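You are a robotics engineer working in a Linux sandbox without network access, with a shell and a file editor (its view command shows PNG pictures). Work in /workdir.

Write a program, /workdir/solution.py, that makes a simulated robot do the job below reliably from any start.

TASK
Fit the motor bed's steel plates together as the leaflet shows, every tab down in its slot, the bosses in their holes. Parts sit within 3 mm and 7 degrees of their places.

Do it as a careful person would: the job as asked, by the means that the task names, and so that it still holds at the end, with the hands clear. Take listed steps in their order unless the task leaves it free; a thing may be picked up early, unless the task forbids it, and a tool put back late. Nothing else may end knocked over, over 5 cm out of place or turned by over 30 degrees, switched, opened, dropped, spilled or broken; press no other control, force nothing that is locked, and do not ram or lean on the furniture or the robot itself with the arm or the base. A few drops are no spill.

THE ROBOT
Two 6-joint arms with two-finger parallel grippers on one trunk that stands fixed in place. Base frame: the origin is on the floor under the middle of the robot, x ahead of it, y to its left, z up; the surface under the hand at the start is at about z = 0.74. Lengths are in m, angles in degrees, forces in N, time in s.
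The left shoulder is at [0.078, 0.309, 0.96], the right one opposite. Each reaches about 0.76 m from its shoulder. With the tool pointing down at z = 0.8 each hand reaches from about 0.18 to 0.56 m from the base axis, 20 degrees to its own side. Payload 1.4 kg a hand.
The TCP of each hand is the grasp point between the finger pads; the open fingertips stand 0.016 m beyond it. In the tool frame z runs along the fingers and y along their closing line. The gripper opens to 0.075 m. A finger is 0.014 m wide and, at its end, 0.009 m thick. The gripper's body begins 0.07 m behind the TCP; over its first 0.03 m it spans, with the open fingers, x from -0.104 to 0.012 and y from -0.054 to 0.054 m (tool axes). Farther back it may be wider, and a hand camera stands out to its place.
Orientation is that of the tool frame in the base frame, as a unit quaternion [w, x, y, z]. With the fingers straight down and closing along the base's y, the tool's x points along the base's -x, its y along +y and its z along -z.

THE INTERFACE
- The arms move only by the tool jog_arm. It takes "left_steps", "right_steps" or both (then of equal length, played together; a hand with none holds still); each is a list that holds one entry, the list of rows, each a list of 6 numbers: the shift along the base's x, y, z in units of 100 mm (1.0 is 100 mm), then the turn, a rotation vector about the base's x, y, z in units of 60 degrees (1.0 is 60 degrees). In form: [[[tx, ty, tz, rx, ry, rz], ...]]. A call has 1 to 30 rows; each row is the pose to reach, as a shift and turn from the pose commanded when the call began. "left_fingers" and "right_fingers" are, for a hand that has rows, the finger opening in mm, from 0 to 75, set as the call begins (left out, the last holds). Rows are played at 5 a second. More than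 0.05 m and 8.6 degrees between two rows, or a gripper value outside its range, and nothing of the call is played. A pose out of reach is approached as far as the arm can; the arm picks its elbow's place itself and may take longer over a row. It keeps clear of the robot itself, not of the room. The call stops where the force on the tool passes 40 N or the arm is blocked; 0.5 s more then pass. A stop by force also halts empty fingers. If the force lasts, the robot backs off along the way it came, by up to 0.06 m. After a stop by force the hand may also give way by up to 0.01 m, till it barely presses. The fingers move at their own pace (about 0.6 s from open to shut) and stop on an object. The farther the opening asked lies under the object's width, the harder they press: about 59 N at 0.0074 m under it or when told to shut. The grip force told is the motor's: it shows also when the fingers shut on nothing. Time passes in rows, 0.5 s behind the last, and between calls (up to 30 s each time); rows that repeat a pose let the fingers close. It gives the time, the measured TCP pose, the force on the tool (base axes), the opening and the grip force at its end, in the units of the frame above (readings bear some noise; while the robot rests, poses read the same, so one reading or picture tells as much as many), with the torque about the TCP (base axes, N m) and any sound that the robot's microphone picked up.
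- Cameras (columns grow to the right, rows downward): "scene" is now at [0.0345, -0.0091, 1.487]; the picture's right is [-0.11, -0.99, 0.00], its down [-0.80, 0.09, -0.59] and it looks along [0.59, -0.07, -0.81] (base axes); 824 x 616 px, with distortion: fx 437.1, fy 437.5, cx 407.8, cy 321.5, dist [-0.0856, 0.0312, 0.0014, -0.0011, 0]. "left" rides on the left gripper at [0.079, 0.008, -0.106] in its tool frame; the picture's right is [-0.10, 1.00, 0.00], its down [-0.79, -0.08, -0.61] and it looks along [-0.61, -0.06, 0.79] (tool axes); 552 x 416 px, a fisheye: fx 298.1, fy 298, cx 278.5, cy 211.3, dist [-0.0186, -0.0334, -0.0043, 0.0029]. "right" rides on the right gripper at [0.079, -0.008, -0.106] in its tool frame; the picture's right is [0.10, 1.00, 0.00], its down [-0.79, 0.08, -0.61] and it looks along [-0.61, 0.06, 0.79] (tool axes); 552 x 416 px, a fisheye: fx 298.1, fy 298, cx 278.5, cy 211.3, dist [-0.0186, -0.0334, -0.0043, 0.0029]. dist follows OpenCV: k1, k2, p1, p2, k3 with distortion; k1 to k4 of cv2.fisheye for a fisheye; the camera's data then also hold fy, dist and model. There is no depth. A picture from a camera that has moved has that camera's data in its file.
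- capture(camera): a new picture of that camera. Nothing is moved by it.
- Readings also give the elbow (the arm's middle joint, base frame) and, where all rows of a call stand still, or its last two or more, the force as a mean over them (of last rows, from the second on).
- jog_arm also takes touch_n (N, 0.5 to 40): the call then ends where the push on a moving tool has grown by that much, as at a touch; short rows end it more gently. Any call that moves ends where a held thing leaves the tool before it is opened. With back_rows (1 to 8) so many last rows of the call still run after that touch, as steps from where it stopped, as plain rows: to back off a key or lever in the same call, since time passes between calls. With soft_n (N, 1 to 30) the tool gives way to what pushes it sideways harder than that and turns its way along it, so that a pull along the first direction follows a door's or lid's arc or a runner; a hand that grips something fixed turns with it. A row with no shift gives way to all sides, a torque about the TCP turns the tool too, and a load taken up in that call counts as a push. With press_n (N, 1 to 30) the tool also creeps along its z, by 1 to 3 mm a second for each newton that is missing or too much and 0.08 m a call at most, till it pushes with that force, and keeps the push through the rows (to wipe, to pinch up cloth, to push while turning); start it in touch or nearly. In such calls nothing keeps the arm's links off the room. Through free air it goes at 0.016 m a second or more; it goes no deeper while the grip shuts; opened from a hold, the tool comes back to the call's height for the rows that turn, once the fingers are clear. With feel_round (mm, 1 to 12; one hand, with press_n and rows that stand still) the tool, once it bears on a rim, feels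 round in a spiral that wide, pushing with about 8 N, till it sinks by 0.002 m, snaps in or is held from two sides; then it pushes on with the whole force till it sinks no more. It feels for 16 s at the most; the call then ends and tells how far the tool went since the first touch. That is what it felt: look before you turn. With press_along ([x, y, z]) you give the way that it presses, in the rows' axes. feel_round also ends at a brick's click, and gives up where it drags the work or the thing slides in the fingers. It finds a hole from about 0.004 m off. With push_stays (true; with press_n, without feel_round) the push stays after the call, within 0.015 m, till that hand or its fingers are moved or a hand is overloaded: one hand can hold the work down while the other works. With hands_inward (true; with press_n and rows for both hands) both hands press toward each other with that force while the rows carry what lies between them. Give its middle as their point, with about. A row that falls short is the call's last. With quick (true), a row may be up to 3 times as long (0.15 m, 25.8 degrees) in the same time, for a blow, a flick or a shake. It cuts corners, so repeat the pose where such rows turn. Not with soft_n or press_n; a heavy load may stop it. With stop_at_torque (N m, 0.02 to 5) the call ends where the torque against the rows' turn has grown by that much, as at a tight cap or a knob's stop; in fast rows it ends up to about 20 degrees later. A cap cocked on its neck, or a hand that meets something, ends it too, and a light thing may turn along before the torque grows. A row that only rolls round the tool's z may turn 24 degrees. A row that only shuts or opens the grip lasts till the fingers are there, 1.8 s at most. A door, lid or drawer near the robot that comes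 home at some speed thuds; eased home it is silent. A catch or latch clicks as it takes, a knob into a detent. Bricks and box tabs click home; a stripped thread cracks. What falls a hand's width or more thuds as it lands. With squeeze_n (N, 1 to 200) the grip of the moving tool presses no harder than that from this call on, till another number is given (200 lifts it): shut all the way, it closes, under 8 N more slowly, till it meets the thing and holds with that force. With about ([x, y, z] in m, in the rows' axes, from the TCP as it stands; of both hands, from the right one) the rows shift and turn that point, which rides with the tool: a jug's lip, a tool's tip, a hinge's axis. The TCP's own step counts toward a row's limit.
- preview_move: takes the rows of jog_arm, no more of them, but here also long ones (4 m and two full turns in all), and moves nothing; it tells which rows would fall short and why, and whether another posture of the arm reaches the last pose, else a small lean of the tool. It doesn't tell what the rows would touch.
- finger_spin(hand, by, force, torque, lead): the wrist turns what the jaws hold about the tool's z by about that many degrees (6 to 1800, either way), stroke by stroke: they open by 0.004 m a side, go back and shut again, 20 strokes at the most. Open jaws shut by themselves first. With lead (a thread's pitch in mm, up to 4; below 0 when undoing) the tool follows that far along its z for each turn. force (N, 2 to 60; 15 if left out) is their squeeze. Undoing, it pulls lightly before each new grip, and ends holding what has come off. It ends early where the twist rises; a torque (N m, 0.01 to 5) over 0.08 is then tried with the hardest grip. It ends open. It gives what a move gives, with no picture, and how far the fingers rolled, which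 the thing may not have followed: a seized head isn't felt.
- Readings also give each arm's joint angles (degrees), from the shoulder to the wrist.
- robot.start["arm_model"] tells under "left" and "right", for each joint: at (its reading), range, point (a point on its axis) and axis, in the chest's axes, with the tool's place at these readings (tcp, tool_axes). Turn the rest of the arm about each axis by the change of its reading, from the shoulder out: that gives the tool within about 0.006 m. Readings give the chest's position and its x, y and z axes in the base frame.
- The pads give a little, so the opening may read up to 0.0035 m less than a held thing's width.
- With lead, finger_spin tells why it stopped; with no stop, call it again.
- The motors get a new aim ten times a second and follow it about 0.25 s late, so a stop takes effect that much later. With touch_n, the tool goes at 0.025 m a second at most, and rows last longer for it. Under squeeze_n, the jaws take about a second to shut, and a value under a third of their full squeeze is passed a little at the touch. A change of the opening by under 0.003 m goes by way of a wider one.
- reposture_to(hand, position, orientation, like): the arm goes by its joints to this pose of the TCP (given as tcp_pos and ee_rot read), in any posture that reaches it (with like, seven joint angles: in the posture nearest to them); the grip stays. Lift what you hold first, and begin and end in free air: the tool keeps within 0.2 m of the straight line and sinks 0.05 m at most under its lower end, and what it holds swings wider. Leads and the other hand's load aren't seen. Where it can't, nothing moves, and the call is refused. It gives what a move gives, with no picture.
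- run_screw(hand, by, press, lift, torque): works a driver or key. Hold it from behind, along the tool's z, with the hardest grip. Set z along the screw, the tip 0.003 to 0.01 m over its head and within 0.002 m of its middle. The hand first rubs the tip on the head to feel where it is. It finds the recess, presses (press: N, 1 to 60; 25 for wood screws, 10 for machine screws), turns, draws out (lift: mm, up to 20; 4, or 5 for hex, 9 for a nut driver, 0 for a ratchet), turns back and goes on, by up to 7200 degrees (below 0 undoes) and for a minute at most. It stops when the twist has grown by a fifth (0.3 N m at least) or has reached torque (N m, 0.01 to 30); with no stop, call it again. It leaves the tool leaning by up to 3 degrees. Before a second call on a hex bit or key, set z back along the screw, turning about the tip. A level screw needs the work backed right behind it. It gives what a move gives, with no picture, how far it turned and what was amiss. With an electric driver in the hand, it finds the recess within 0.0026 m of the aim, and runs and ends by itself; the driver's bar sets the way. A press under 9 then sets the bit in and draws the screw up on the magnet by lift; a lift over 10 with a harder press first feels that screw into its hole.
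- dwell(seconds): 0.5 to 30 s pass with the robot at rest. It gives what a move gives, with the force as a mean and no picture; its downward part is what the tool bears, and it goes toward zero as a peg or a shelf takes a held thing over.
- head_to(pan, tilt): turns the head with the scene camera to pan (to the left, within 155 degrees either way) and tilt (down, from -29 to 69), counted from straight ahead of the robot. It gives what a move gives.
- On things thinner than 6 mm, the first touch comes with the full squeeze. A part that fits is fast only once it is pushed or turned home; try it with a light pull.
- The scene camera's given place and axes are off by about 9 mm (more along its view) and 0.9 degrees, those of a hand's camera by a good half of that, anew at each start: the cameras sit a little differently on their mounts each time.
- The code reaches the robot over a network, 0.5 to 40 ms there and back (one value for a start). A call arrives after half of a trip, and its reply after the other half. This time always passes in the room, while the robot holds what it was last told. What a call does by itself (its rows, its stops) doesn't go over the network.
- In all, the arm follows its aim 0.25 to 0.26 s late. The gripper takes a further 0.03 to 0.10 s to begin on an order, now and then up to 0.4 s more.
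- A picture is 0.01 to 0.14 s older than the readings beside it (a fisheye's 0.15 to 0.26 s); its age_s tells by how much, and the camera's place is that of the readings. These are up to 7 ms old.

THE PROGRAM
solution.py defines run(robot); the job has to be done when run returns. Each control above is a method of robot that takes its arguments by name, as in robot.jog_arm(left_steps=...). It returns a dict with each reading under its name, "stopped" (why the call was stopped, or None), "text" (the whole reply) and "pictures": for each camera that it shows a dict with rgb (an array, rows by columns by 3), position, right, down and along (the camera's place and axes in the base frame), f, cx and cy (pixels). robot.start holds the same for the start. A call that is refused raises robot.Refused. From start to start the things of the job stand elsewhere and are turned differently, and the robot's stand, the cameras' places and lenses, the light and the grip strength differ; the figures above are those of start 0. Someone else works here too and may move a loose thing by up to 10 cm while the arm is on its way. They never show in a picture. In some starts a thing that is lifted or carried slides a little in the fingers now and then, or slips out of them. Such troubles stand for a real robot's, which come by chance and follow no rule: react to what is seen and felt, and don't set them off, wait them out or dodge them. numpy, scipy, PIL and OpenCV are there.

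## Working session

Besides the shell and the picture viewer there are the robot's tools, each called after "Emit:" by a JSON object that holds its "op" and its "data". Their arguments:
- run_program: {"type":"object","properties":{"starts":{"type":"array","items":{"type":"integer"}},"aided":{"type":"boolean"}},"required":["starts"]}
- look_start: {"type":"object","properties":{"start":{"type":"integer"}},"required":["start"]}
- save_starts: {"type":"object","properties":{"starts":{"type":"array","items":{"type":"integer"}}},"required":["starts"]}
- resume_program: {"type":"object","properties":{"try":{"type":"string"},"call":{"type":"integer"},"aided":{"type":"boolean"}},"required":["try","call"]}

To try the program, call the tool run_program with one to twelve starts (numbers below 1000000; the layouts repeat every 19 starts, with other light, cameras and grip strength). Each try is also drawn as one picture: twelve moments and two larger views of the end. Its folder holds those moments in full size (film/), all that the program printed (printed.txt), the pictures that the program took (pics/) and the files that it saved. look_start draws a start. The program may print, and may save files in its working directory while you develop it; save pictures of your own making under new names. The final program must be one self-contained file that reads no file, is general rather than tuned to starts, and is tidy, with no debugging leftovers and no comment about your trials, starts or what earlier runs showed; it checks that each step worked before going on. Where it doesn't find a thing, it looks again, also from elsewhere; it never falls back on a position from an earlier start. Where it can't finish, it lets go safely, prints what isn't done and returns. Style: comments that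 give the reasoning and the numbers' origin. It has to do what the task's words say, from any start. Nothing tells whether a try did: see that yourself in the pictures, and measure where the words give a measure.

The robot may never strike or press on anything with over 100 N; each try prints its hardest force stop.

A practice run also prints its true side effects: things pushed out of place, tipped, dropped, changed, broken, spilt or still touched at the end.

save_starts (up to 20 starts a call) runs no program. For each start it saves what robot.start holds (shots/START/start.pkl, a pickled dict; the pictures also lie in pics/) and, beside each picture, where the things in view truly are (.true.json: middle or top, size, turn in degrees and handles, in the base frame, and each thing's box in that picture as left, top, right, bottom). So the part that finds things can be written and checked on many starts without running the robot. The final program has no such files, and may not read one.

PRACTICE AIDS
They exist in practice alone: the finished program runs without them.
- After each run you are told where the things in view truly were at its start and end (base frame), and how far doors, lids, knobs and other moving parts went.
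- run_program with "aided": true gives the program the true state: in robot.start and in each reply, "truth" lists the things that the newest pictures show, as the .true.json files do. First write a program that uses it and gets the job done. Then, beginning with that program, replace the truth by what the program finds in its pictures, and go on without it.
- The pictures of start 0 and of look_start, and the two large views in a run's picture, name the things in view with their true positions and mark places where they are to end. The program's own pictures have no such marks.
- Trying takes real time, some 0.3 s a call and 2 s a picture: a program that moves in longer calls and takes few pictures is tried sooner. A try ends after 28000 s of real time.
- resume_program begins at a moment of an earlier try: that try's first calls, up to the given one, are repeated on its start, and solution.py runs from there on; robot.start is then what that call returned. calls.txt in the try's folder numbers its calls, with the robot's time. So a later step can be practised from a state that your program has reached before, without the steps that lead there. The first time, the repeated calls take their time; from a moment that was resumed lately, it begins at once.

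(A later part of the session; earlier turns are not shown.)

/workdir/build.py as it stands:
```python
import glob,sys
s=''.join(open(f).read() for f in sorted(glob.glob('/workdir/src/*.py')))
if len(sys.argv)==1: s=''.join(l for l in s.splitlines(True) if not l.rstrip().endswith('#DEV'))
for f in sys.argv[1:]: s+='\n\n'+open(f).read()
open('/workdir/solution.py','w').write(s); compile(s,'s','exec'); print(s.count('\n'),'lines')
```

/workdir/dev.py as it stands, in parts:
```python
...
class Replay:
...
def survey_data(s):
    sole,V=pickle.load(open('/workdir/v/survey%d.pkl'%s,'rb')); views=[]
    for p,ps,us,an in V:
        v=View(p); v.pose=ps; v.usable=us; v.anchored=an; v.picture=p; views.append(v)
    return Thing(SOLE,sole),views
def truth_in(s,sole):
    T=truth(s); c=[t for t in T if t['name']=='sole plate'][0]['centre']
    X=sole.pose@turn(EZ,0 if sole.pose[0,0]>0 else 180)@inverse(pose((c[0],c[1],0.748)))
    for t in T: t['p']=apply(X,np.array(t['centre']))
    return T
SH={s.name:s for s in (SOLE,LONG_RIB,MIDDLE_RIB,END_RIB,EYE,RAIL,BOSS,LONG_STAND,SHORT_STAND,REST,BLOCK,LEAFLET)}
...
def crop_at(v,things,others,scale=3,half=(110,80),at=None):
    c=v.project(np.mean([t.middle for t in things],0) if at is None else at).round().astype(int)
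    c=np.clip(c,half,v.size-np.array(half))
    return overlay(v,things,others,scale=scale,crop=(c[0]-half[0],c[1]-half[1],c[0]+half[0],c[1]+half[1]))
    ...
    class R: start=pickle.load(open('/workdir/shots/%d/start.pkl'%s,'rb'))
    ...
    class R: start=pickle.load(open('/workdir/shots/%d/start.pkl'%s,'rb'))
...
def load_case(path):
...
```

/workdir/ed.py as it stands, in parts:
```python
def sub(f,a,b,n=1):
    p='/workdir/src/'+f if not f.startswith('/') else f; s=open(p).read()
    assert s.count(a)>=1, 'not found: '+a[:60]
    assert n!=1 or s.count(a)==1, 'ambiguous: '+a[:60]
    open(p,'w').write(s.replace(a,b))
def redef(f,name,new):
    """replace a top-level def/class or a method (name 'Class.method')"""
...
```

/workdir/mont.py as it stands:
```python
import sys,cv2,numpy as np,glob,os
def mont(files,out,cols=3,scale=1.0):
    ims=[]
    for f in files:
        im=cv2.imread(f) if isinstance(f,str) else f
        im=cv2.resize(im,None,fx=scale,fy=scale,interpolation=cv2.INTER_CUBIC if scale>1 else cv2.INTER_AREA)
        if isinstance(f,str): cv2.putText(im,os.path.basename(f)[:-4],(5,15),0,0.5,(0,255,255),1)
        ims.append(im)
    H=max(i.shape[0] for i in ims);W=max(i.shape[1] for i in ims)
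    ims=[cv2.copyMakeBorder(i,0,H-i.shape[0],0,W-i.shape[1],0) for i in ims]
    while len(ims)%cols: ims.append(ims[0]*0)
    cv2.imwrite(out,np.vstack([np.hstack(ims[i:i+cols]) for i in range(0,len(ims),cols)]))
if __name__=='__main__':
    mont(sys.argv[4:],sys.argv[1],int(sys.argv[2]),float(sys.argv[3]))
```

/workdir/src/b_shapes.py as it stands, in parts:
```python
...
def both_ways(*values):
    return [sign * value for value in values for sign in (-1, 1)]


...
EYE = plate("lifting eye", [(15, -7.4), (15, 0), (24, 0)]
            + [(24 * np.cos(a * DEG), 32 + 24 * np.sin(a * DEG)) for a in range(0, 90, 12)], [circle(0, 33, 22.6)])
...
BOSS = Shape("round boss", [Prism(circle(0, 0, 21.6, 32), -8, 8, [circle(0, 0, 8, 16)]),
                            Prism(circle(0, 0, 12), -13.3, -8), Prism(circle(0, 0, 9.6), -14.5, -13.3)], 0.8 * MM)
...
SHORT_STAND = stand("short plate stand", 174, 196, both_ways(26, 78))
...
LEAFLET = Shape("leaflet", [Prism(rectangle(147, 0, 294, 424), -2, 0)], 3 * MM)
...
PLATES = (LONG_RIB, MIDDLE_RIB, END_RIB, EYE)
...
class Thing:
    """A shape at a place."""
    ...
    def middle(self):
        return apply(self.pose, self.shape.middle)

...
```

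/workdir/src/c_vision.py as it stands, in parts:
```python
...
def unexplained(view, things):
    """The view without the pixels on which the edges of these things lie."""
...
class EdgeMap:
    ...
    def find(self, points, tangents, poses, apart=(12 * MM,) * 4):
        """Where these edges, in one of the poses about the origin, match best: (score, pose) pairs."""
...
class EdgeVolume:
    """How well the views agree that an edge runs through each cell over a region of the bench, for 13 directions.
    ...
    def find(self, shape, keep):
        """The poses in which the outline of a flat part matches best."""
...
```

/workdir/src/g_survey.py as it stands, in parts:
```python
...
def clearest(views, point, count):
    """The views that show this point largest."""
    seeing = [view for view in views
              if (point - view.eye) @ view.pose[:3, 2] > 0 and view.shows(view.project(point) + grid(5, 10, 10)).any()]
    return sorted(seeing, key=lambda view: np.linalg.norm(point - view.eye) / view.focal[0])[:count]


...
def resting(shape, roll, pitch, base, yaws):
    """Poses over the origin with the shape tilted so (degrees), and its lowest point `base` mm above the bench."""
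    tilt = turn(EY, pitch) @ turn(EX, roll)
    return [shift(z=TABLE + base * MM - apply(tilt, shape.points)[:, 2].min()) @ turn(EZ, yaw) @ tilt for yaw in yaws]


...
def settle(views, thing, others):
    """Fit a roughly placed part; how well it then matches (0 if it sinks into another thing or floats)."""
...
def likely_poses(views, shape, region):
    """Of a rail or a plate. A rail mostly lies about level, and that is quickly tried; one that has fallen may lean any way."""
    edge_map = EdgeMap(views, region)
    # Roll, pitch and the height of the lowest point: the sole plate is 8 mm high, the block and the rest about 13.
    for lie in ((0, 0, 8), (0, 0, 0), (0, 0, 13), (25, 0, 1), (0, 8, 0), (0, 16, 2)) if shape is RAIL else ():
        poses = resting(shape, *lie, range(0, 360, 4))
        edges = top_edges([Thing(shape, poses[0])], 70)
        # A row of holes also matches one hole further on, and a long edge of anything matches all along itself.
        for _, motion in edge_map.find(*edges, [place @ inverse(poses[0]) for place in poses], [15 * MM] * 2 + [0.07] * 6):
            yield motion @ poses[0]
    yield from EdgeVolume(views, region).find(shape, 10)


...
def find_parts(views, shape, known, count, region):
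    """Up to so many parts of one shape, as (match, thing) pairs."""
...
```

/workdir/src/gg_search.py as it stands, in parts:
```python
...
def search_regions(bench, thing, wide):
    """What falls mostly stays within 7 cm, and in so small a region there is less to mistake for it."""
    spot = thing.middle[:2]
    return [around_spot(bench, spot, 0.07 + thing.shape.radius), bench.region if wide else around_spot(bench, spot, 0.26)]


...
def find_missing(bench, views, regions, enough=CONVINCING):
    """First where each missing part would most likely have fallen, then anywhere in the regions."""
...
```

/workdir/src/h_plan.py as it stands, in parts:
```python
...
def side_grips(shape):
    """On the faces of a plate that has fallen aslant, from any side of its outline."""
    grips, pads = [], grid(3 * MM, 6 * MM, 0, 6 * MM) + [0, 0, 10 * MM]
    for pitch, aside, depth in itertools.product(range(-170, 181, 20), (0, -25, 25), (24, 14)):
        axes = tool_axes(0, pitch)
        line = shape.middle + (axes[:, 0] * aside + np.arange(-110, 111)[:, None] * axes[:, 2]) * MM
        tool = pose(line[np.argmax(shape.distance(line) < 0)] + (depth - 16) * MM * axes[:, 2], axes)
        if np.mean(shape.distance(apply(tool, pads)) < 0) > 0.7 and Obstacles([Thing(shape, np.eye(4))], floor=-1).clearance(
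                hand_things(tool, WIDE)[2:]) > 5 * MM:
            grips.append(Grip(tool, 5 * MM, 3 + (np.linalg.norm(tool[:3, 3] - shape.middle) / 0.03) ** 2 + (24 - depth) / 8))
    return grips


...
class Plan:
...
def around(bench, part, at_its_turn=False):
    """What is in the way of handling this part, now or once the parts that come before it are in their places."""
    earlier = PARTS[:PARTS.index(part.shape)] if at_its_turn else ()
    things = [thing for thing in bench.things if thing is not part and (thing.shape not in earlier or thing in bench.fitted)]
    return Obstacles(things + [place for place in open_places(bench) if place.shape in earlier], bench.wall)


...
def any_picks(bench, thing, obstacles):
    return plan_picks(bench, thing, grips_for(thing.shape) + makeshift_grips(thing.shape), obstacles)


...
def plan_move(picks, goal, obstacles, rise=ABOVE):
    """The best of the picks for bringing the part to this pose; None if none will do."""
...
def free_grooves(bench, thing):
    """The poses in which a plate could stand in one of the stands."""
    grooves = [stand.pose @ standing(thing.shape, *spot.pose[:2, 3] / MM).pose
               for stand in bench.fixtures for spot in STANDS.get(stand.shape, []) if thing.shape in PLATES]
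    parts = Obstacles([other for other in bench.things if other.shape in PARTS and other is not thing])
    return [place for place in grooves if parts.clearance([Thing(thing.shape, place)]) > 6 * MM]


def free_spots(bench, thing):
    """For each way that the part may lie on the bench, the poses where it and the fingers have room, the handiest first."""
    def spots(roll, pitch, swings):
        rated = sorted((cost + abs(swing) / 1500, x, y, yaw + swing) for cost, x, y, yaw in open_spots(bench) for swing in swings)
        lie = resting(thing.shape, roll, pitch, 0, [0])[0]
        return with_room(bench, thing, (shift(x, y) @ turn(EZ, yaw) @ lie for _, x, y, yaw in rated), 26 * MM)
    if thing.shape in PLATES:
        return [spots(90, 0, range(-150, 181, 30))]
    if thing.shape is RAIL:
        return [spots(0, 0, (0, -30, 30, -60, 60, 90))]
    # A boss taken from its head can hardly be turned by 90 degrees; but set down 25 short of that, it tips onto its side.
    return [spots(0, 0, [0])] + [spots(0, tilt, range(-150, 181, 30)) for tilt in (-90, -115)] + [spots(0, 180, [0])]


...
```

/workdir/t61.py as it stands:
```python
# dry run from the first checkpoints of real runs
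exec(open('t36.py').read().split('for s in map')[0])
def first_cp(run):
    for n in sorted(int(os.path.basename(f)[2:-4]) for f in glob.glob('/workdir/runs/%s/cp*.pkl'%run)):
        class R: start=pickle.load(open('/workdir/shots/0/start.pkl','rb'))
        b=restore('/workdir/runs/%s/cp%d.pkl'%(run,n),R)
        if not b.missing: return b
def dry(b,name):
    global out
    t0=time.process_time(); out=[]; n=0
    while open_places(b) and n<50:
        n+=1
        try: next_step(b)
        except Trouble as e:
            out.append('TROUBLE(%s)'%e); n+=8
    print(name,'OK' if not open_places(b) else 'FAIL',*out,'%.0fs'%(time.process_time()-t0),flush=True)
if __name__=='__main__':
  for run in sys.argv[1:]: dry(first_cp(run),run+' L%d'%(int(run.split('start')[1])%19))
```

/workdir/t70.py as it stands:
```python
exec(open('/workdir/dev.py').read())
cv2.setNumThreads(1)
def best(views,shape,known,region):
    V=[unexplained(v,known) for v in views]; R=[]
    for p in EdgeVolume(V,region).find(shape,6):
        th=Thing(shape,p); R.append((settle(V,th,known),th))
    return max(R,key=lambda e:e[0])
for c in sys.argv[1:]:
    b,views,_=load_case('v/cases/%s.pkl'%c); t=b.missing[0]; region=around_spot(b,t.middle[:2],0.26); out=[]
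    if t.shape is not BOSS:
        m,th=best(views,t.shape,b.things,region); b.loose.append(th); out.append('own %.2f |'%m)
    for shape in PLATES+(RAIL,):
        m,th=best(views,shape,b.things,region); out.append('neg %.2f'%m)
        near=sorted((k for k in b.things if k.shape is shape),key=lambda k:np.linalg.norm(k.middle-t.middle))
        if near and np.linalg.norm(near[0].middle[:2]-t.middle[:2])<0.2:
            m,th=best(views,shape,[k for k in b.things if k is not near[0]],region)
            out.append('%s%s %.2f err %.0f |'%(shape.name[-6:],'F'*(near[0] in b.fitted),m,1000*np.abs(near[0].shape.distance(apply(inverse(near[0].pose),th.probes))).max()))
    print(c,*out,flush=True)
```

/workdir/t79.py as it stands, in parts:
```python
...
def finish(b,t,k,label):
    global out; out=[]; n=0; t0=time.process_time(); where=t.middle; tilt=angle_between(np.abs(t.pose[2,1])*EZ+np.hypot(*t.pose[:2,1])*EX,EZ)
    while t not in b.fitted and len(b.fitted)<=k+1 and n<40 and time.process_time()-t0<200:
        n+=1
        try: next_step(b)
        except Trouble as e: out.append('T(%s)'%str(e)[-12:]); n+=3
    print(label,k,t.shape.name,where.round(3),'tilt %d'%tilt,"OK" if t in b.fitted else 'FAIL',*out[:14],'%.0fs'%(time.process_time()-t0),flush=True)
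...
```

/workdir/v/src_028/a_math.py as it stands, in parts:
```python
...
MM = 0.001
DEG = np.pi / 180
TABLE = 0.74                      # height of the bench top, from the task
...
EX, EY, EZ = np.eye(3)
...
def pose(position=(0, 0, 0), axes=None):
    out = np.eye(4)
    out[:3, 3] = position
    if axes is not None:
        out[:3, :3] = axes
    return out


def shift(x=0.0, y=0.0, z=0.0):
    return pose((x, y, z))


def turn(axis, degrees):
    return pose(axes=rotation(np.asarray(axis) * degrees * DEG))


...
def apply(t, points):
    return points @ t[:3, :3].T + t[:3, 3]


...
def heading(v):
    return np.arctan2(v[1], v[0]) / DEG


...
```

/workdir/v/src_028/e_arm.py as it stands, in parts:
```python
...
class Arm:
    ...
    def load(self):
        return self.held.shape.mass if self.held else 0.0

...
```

```bash
cd /workdir && pkill -f t87.py; head -20 t75.py | cut -c1-200; (timeout 560 python3 t62.py 7 > /tmp/a.txt 2>&1 &); timeout 560 python3 t75.py $(seq 0 18) > /tmp/b.txt 2>&1; cut -c1-200 /tmp/b.txt; awk '{print $1,$2,$3,$NF,NF}' /tmp/a.txt | tr '\n' ';'
```

```text
# survey finders on all layouts against the saved answers
exec(open('/workdir/dev.py').read())
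cv2.setNumThreads(1)
for s in map(int,sys.argv[1:]):
    sole,views=survey_data(s); K=[Thing(SH[n],p) for n,p in pickle.load(open('v/all%d.pkl'%s,'rb'))]
    wall=[t for t in K if t.shape is LEAFLET][0].pose[0,3]+0.04; region=np.array([(0.16,-0.66),(wall,0.66)])
    known=[t for t in K if t.shape not in (RAIL,BOSS)]; out=[]
    for shape,n in ((RAIL,2),(BOSS,4)):
        t0=time.process_time(); F=find_parts(views,shape,known,n,region); known=known+[t for m,t in F if m>=CONVINCING]
        out+=['%.2f:%.0f/%d'%(m,1000*min(np.linalg.norm(k.middle-t.middle) for k in K if k.shape is shape),angle_between(t.pose[:3,2],EZ)) for m,t in F]+['%.0fs |'%(time.process_time()-t0)]
    print(s,*out,flush=True)
0 0.78:0/0 0.75:1/0 5s | 0.79:0/1 0.68:0/4 0.66:0/2 0.61:0/91 38s |
1 0.77:0/0 0.77:0/0 6s | 0.82:0/1 0.80:0/1 0.74:0/1 0.73:0/1 3s |
2 0.75:0/16 0.73:0/0 6s | 0.69:1/2 0.67:0/2 0.66:1/2 0.63:1/0 17s |
3 0.82:0/0 0.69:0/36 9s | 0.83:0/0 0.72:0/91 0.72:0/2 0.70:0/1 5s |
4 0.78:0/1 0.75:0/0 5s | 0.76:0/3 0.69:0/1 0.68:0/1 0.67:0/2 12s |
5 0.78:0/7 0.74:0/0 5s | 0.74:0/1 0.69:0/0 0.68:0/5 0.66:0/3 10s |
6 0.76:0/0 0.74:0/11 16s | 0.82:0/0 0.75:0/2 0.73:0/2 0.71:0/1 3s |
7 0.75:1/0 0.72:0/5 4s | 0.79:0/0 0.69:1/2 0.67:0/2 0.60:0/87 43s |
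8 0.78:0/0 0.77:0/0 5s | 0.83:0/1 0.75:1/1 0.74:0/1 0.69:0/1 6s |
9 0.78:0/2 0.73:0/0 4s | 0.82:0/1 0.78:0/0 0.61:0/89 0.59:0/88 44s |
10 0.76:0/0 0.75:0/15 4s | 0.87:1/1 0.71:0/3 0.70:0/2 0.64:0/89 10s |
11 0.79:0/0 0.73:1/24 13s | 0.82:0/1 0.73:0/2 0.67:0/1 0.66:1/1 9s |
12 0.83:0/0 0.80:0/0 5s | 0.77:0/1 0.74:0/1 0.70:0/1 0.69:6/90 9s |
13 0.82:0/0 0.80:1/0 5s | 0.83:0/1 0.79:0/2 0.74:0/2 0.74:0/2 4s |
14 0.72:0/0 0.72:0/3 5s | 0.79:0/2 0.76:0/2 0.73:0/1 0.58:0/1 29s |
15 0.79:0/0 0.71:0/21 5s | 0.87:0/0 0.76:0/2 0.67:0/1 0.63:0/1 10s |
16 0.79:0/0 0.75:0/0 6s | 0.82:0/1 0.81:0/2 0.79:0/1 0.62:0/1 33s |
17 0.76:0/0 0.74:0/18 5s | 0.79:0/2 0.71:0/3 0.71:0/2 0.65:189/1 7s |
18 0.74:0/0 0.69:0/5 5s | 0.75:0/2 0.72:0/2 0.69:0/3 0.65:3/3 9s |
L0/7 39 OK 27s 18;L1/7 24 OK 14s 15;L2/7 28 OK 18s 20;L3/7 6 OK 34s 14;L4/7 31 OK 24s 15;L5/7 39 OK 20s 16;L6/7 83 OK 13s 14;L7/7 45 OK 31s 23;L8/7 51 OK 18s 14;L9/7 81 OK 17s 18;L10/7 51 OK 31s 16;L11/7 47 OK 20s 18;L12/7 28 OK 28s 15;L13/7 56 OK 43s 25;L14/7 4 OK 21s 14;L15/7 48 OK 23s 15;L16/7 49 OK 19s 17;L17/7 20 OK 17s 15;
```

```bash
cd /workdir && (SRC=v/src_028 timeout 200 python3 t75.py 17 > /tmp/a2.txt &) ; cat > /tmp/t.py <<'EOF'
exec(open('/workdir/dev.py').read())
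s=17; sole,views=survey_data(s); K=[Thing(SH[n],p) for n,p in pickle.load(open('v/all%d.pkl'%s,'rb'))]
wall=[t for t in K if t.shape is LEAFLET][0].pose[0,3]+0.04; region=np.array([(0.16,-0.66),(wall,0.66)])
print([t.middle.round(3) for t in K if t.shape is BOSS]); print([t['p'].round(3) for t in truth_in(s,sole) if 'boss' in t['name']])
print([(round(m,2),t.middle.round(3)) for m,t in find_parts(views,BOSS,[t for t in K if t.shape is not BOSS],4,region)])
EOF
python3 /tmp/t.py; sleep 8; cat /tmp/a2.txt; tail -1 /tmp/a.txt | cut -c1-100
```

```text
[array([ 0.57, -0.12,  0.76]), array([ 0.61, -0.12,  0.75]), array([0.74, 0.26, 0.75]), array([ 0.34, -0.56,  0.75])]
L18/7 76 OK Bl-30:0>0.45,0.42 DRAGl-45/6 | | Rr-30:3 Rl-20:3 Br-15:1 Bl-15:1 Br-15:1 Br-15:1 16sTraceback (most recent call last):
  File "/tmp/t.py", line 4, in <module>
    print([t.middle.round(3) for t in K if t.shape is BOSS]); print([t['p'].round(3) for t in truth_in(s,sole) if 'boss' in t['name']])
                                                                                              ~~~~~~~~^^^^^^^^
  File "<string>", line 82, in truth_in
IndexError: list index out of range
```

```bash
cd /workdir && sed -i "s/; print(\[t\['p'\].round.*//" /tmp/t.py; python3 /tmp/t.py; cat /tmp/a2.txt; head -40 runs/028_start17/trace.txt | grep "round boss" | cut -c1-260 | head -3
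```

```text
[array([ 0.57, -0.12,  0.76]), array([ 0.61, -0.12,  0.75]), array([0.74, 0.26, 0.75]), array([ 0.34, -0.56,  0.75])]
[(0.79, array([ 0.57, -0.12,  0.76])), (0.71, array([ 0.61, -0.12,  0.75])), (0.71, array([0.74, 0.26, 0.75])), (0.65, array([ 0.44, -0.4 ,  0.75]))]
41 (round boss [0.567 -0.121 0.759] 0.79) (round boss [0.436 -0.398 0.750] 0.73) (round boss [0.614 -0.118 0.751] 0.70) (round boss [0.744 0.259 0.751] 0.64)
41 TAKE round boss right 0.00 21.60 [0.00 0.00 -10.50 0.00 0.00 0.00]
44 near round boss [0.75 0.59 -0.26 0.49 0.28 -0.00] 0.66 114
```

```bash
cd /workdir && cat > /tmp/t.py <<'EOF'
exec(open('/workdir/dev.py').read())
cv2.setNumThreads(1)
b,views,_=load_case('v/cases/028_31_510.pkl'); t=b.missing[0]; known=b.things; V=[unexplained(v,known) for v in views]; p=np.array((0.495,0.33,0.772))
vol=EdgeVolume(V,search_regions(b,t,False)[0]); t0=time.time(); R=[Thing(EYE,pl) for pl in vol.find(EYE,80)]; print(len(R),time.time()-t0)
M=[settle(V,th,known) for th in R]; print(np.round(M,2),time.time()-t0); th=R[np.argmax(M)]; print(th.middle,th.pose[2,:3])
# by hand: on its side in the last groove
st=[k for k in known if k.shape is SHORT_STAND][0]; best=[]
for y in both_ways(78):
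  for x in range(-90,91,5):
    for roll in (90,-90):
        P=st.pose@shift(x*MM,y*MM,0.032)@turn(EY,roll)@shift(z=-0.025); th=Thing(EYE,P)
        if np.linalg.norm(th.middle-p)<0.03: best.append((settle(V,th,known),th))
m,th=max(best,key=lambda e:e[0]); print(m,th.middle,th.pose[2,:3],[int(v.anchored) for v in views])
W=(clearest(views,p,5)*5)[:4]
cv2.imwrite('v/m.jpg',np.hstack([crop_at(v,[th],known,4,(45,45),at=p) for v in W]))
EOF
python3 /tmp/t.py
```

```text
80 4.117963075637817
[0.   0.24 0.3  0.   0.   0.   0.   0.   0.23 0.23 0.26 0.22 0.   0.3  0.   0.32 0.33 0.53 0.27 0.24 0.26 0.23 0.24 0.13 0.28 0.3  0.24 0.28 0.24 0.26 0.27 0.22 0.26 0.26 0.21 0.   0.21 0.   0.
 0.62 0.   0.   0.   0.   0.   0.27 0.   0.   0.   0.22 0.   0.3  0.66 0.19 0.2  0.27 0.   0.   0.62 0.2  0.   0.   0.23 0.25 0.   0.   0.19 0.25 0.   0.6  0.   0.23 0.   0.   0.   0.   0.   0.
 0.   0.22] 8.052856683731079
[0.5  0.34 0.77] [ 1.   -0.01 -0.  ]
0.7096645685058727 [0.5  0.34 0.77] [ 1.    0.   -0.01] [1, 0, 1, 1]
```

View /workdir/v/m.jpg

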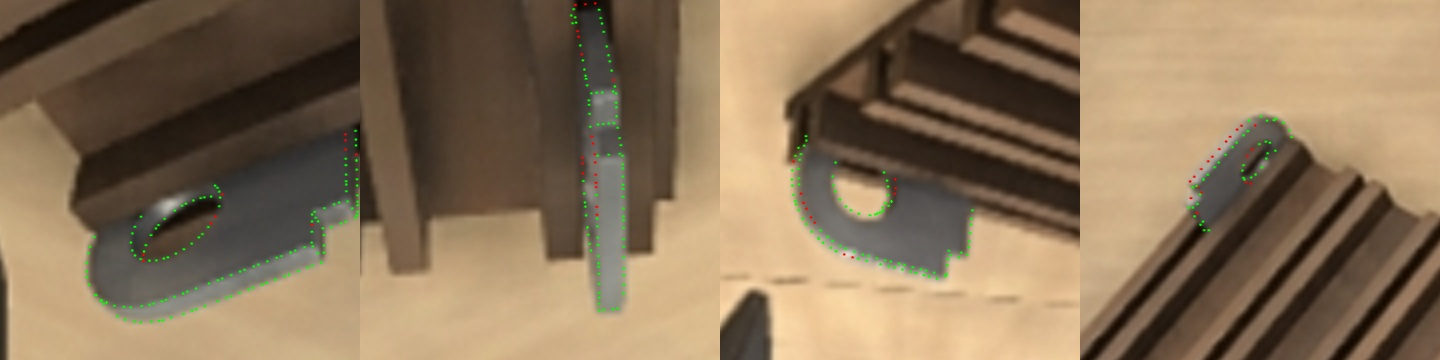

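```bash
cd /workdir && cat > /tmp/e.py <<'EOF'
from ed import *
sub('g_survey.py','.find(shape, 10)','.find(shape, 80)')
EOF
PYTHONPATH=. python3 /tmp/e.py; cat > /tmp/t.py <<'EOF'
exec(open('t79.py').read().rsplit("if __name__",1)[0])
b,views,_=load_case('v/cases/028_31_510.pkl'); t=b.missing[0]; find_missing(b,views,search_regions(b,t,False)); print(b.missing,t.middle)
for a in b.arms.values(): a.held=None
finish(b,t,len(b.fitted),'side')
EOF
sed -i 's/EdgeVolume(V,region).find(shape,6)/EdgeVolume(V,region).find(shape,80)/; s/region=around_spot(b,t.middle\[:2\],0.26)/region=search_regions(b,t,False)[0]/' t70.py
(timeout 400 python3 t70.py 028_8_427 027_77_297 028_4_570 027_81_390 028_8_223 > /tmp/a.txt 2>&1 &); timeout 300 python3 /tmp/t.py 2>&1 | tail -3 | cut -c1-300; sleep 200; cat /tmp/a.txt
```

```text
FOUND lifting eye [0.500 0.341 0.771] [1.00 -0.01 -0.00]
[] [0.5  0.34 0.77]
side 7 lifting eye [0.5  0.34 0.77] tilt 89 FAIL T(n as it lies) T(n as it lies) T(n as it lies) T(n as it lies) T(n as it lies) T(n as it lies) T(n as it lies) T(n as it lies) T(n as it lies) T(n as it lies) 50s
028_8_427 own 0.76 | neg 0.22 ng ribF 0.63 err 1 | neg 0.26 le ribF 0.65 err 1 | neg 0.32 nd ribF 0.32 err 88 | neg 0.27 ng eye 0.76 err 1 | neg 0.23 p rail 0.31 err 100 |
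027_77_297 own 0.77 | neg 0.17 ng ribF 0.62 err 1 | neg 0.26 le ribF 0.71 err 1 | neg 0.18 nd ribF 0.65 err 1 | neg 0.21 ng eye 0.77 err 1 | neg 0.19
```

```bash
cd /workdir && pkill -f t70.py; cat > /tmp/t.py <<'EOF'
exec(open('t79.py').read().rsplit("if __name__",1)[0])
b,views,_=load_case('v/cases/028_31_510.pkl'); t=b.missing[0]; find_missing(b,views,search_regions(b,t,False)); print(b.missing,t.middle)
for a in b.arms.values(): a.held=None
P=any_picks(b,t,around(b,t)); print([d(p) for p in P]); G=free_grooves(b,t); print(len(G))
for p in P:
    r=[plan_move([p],g,around(b,t)) for g in G]; r=[x.cost for x in r if x]
    if r: print(d(p),np.round(r,1))
print(len(side_grips(EYE)))
EOF
timeout 300 python3 /tmp/t.py 2>&1 | tail -12 | cut -c1-900;  sed -i 's/range(-170, 181, 20), (0, -25, 25), (24, 14)/range(-170, 181, 10), (0, -25, 25), (24, 14)/' src/h_plan.py; timeout 300 python3 /tmp/t.py 2>&1 | tail -12 | cut -c1-900; sed -n 140,160p src/b_shapes.py
```

```text
near lifting eye [-3.51 11.65 0.11 -4.45 -0.11 -1.55] 0.32 395
near lifting eye [4.44 4.34 -0.34 -4.58 0.02 -0.42] 0.52 79
near lifting eye [2.18 6.35 -0.17 -6.09 -0.03 -1.04] 0.47 64
near lifting eye [-0.19 5.12 -0.08 -13.15 0.02 0.35] 0.81 51
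near lifting eye [3.59 5.15 -0.26 -12.25 0.04 -0.16] 0.60 107
guesses (0.00 0.00 0.00 0.00)
candidate lifting eye [0.500 0.341 0.771] [1.00 -0.01 -0.00] 0.66
FOUND lifting eye [0.500 0.341 0.771] [1.00 -0.01 -0.00]
[] [0.5  0.34 0.77]
[' l-130:4', ' l-130:4', ' l-150:5', ' l-90:5', ' l-110:5', ' l-130:5', ' l-90:5', ' l-150:5', ' l-130:5', ' l-90:5', ' l-70:7', ' l-70:8']
8
62
near lifting eye [-3.51 11.65 0.11 -4.45 -0.11 -1.55] 0.32 395
near lifting eye [4.44 4.34 -0.34 -4.58 0.02 -0.42] 0.52 79
near lifting eye [2.18 6.35 -0.17 -6.09 -0.03 -1.04] 0.47 64
near lifting eye [-0.19 5.12 -0.08 -13.15 0.02 0.35] 0.81 51
near lifting eye [3.59 5.15 -0.26 -12.25 0.04 -0.16] 0.60 107
guesses (0.00 0.00 0.00 0.00)
candidate lifting eye [0.500 0.341 0.771] [1.00 -0.01 -0.00] 0.66
FOUND lifting eye [0.500 0.341 0.771] [1.00 -0.01 -0.00]
[] [0.5  0.34 0.77]
[' l-130:4', ' l-120:4', ' l-130:4', ' l-140:4', ' l-120:5', ' l-80:5', ' l-150:5', ' l-90:5', ' l-100:5', ' l-140:5', ' l-110:5', ' l-130:5', ' l-120:5', ' l-120:5', ' l-100:5', ' l-90:5', ' l-150:5', ' l-130:5', ' l-140:5', ' l-90:5', ' l-80:6', ' l-100:6', ' l-80:6', ' l-100:6', ' l-70:7', ' l-80:8', ' l-70:8']
8
134

def stand(name, length, width, grooves):
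    """A board with a pair of battens for each groove."""
    battens = [Prism(rectangle(0, y + side, length - 4, 8), 8, 26) for y in grooves for side in (-8, 8)]
    return Shape(name, [Prism(rectangle(0, 0, length, width), 0, 8)] + battens, 1.5 * MM)


# All sizes in mm, measured on close pictures of the parts.
SOLE = Shape("sole plate", [Prism(
    rectangle(0, 0, 164, 290), -8, 0,
    [rectangle(x, y, 5.8, 24.8) for x in both_ways(28) for y in both_ways(50)]
    + [rectangle(x, y, 18.8, 5.8) for x in both_ways(58) for y in both_ways(75)]
    + [rectangle(0, y, 30.8, 5.8) for y in both_ways(125)]
    + [circle(x, y, 13) for x in both_ways(62) for y in both_ways(122)])])
LONG_RIB = plate("long rib", tab(50, 24, 0, -7.4) + [(100, 0), (100, 31), (87, 56)]
                 + notch(75, 56, 27.7)[::-1] + notch(25, 56, 27.7)[::-1])
MIDDLE_RIB = plate("square middle rib", notch(28, 0, 28.3) + [(62, 0), (62, 56)] + tab(46, 16, 56, 62.5)[::-1])
END_RIB = plate("sloped end rib", notch(28, 0, 28.3) + tab(58, 18, 0, -7.4) + [(78, 0), (78, 10), (60, 56)]
                + tab(46, 16, 56, 62.5)[::-1])
EYE = plate("lifting eye", [(15, -7.4), (15, 0), (24, 0)]
            + [(24 * np.cos(a * DEG), 32 + 24 * np.sin(a * DEG)) for a in range(0, 90, 12)], [circle(0, 33, 22.6)])
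```

```bash
cd /workdir && sed -i 's/range(-170, 181, 10), (0, -25, 25), (24, 14)/range(-170, 181, 20), (0, -25, 25), (24, 14)/' src/h_plan.py; cat > /tmp/e.py <<'EOF'
from ed import *
redef('g_survey.py','resting','''def resting(shape, roll, pitch, base, yaws, spin=0):
    """Poses over the origin with the shape tilted so (degrees), and its lowest point `base` mm above the bench."""
    tilt = turn(EY, pitch) @ turn(EX, roll) @ turn(EY, spin)
    return [shift(z=TABLE + base * MM - apply(tilt, shape.points)[:, 2].min()) @ turn(EZ, yaw) @ tilt for yaw in yaws]
''')
sub('h_plan.py','''    def spots(roll, pitch, swings):
''','''    def spots(roll, pitch, swings=range(-150, 181, 30), spin=0):
''')
sub('h_plan.py','''resting(thing.shape, roll, pitch, 0, [0])[0]''','''resting(thing.shape, roll, pitch, 0, [0], spin)[0]''')
sub('h_plan.py','''    if thing.shape in PLATES:
        return [spots(90, 0, range(-150, 181, 30))]
''','''    if thing.shape in PLATES:     # held by its faces, it can only be leant on its lowest edge and left to lie down
        return [spots(90, 0), spots(40, 0, spin=np.arctan2(-thing.pose[2, 0], thing.pose[2, 2]) / DEG)]
''')
sub('h_plan.py','''    return [spots(0, 0, [0])] + [spots(0, tilt, range(-150, 181, 30)) for tilt in (-90, -115)] + [spots(0, 180, [0])]
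''','''    return [spots(0, 0, [0]), spots(0, -90), spots(0, -115), spots(0, 180, [0])]
''')
EOF
PYTHONPATH=. python3 /tmp/e.py; cat > /tmp/t.py <<'EOF'
exec(open('t79.py').read().rsplit("if __name__",1)[0])
b,views,_=load_case('v/cases/028_31_510.pkl'); t=b.missing[0]; find_missing(b,views,search_regions(b,t,False)); print(b.missing,t.middle)
for a in b.arms.values(): a.held=None
_put=put_down
def put_down(b,arm,goal):
    t=arm.held; _put(b,arm,goal)
    if t.shape in PLATES and 0.5<abs(t.pose[2,1])<0.8:
        out.append('tip'); t.pose=shift(*t.middle[:2])@resting(t.shape,90,0,0,[heading(t.pose[:3,0])+90])[0]
finish(b,t,len(b.fitted),'side')
EOF
timeout 300 python3 /tmp/t.py 2>&1 | tail -1 | cut -c1-300
```

```text
side 7 lifting eye [0.5  0.34 0.77] tilt 89 OK  l-90:11>0.42,0.48 tip  l45:7>0.39,0.54  l0:10>0.38,0.23 | 18s
```

```bash
cd /workdir && cat e7.py; echo 7800 > v/limit; python3 build.py rec.py e7.py && rm -rf v/src_029 && cp -r src v/src_029 && python3 -c "import ast;ast.parse(open('solution.py').read())" && grep -c STAGED solution.py; free -m | head -2
```

```text
def run(robot):
    cv2.setNumThreads(1)
    robot=Recorder(robot); _T['r']=robot
    try:
        if robot.start['time']>1:
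            path,n=open('/workdir/v/resume.txt').read().split(); _T['base']=int(n); open('base.txt','w').write(path+' '+n); b=restore('/workdir/runs/%s/cp%s.pkl'%(path,n),robot)
        else:
            b=Bench(robot); survey(b)
        if os.path.exists('/workdir/v/peek'): _T['peek']=b
        do_job(b); any(attempt(b,clear_hands) for _ in range(4)); trace('END',len(open_places(b)),'open')
    except BaseException:
        trace(traceback.format_exc()); print(traceback.format_exc(limit=-1,chain=False)[-300:])
    finally: robot.save()
3072 lines
0
               total        used        free      shared  buff/cache   available
Mem:            3987         387        3330          13         508        3599
```

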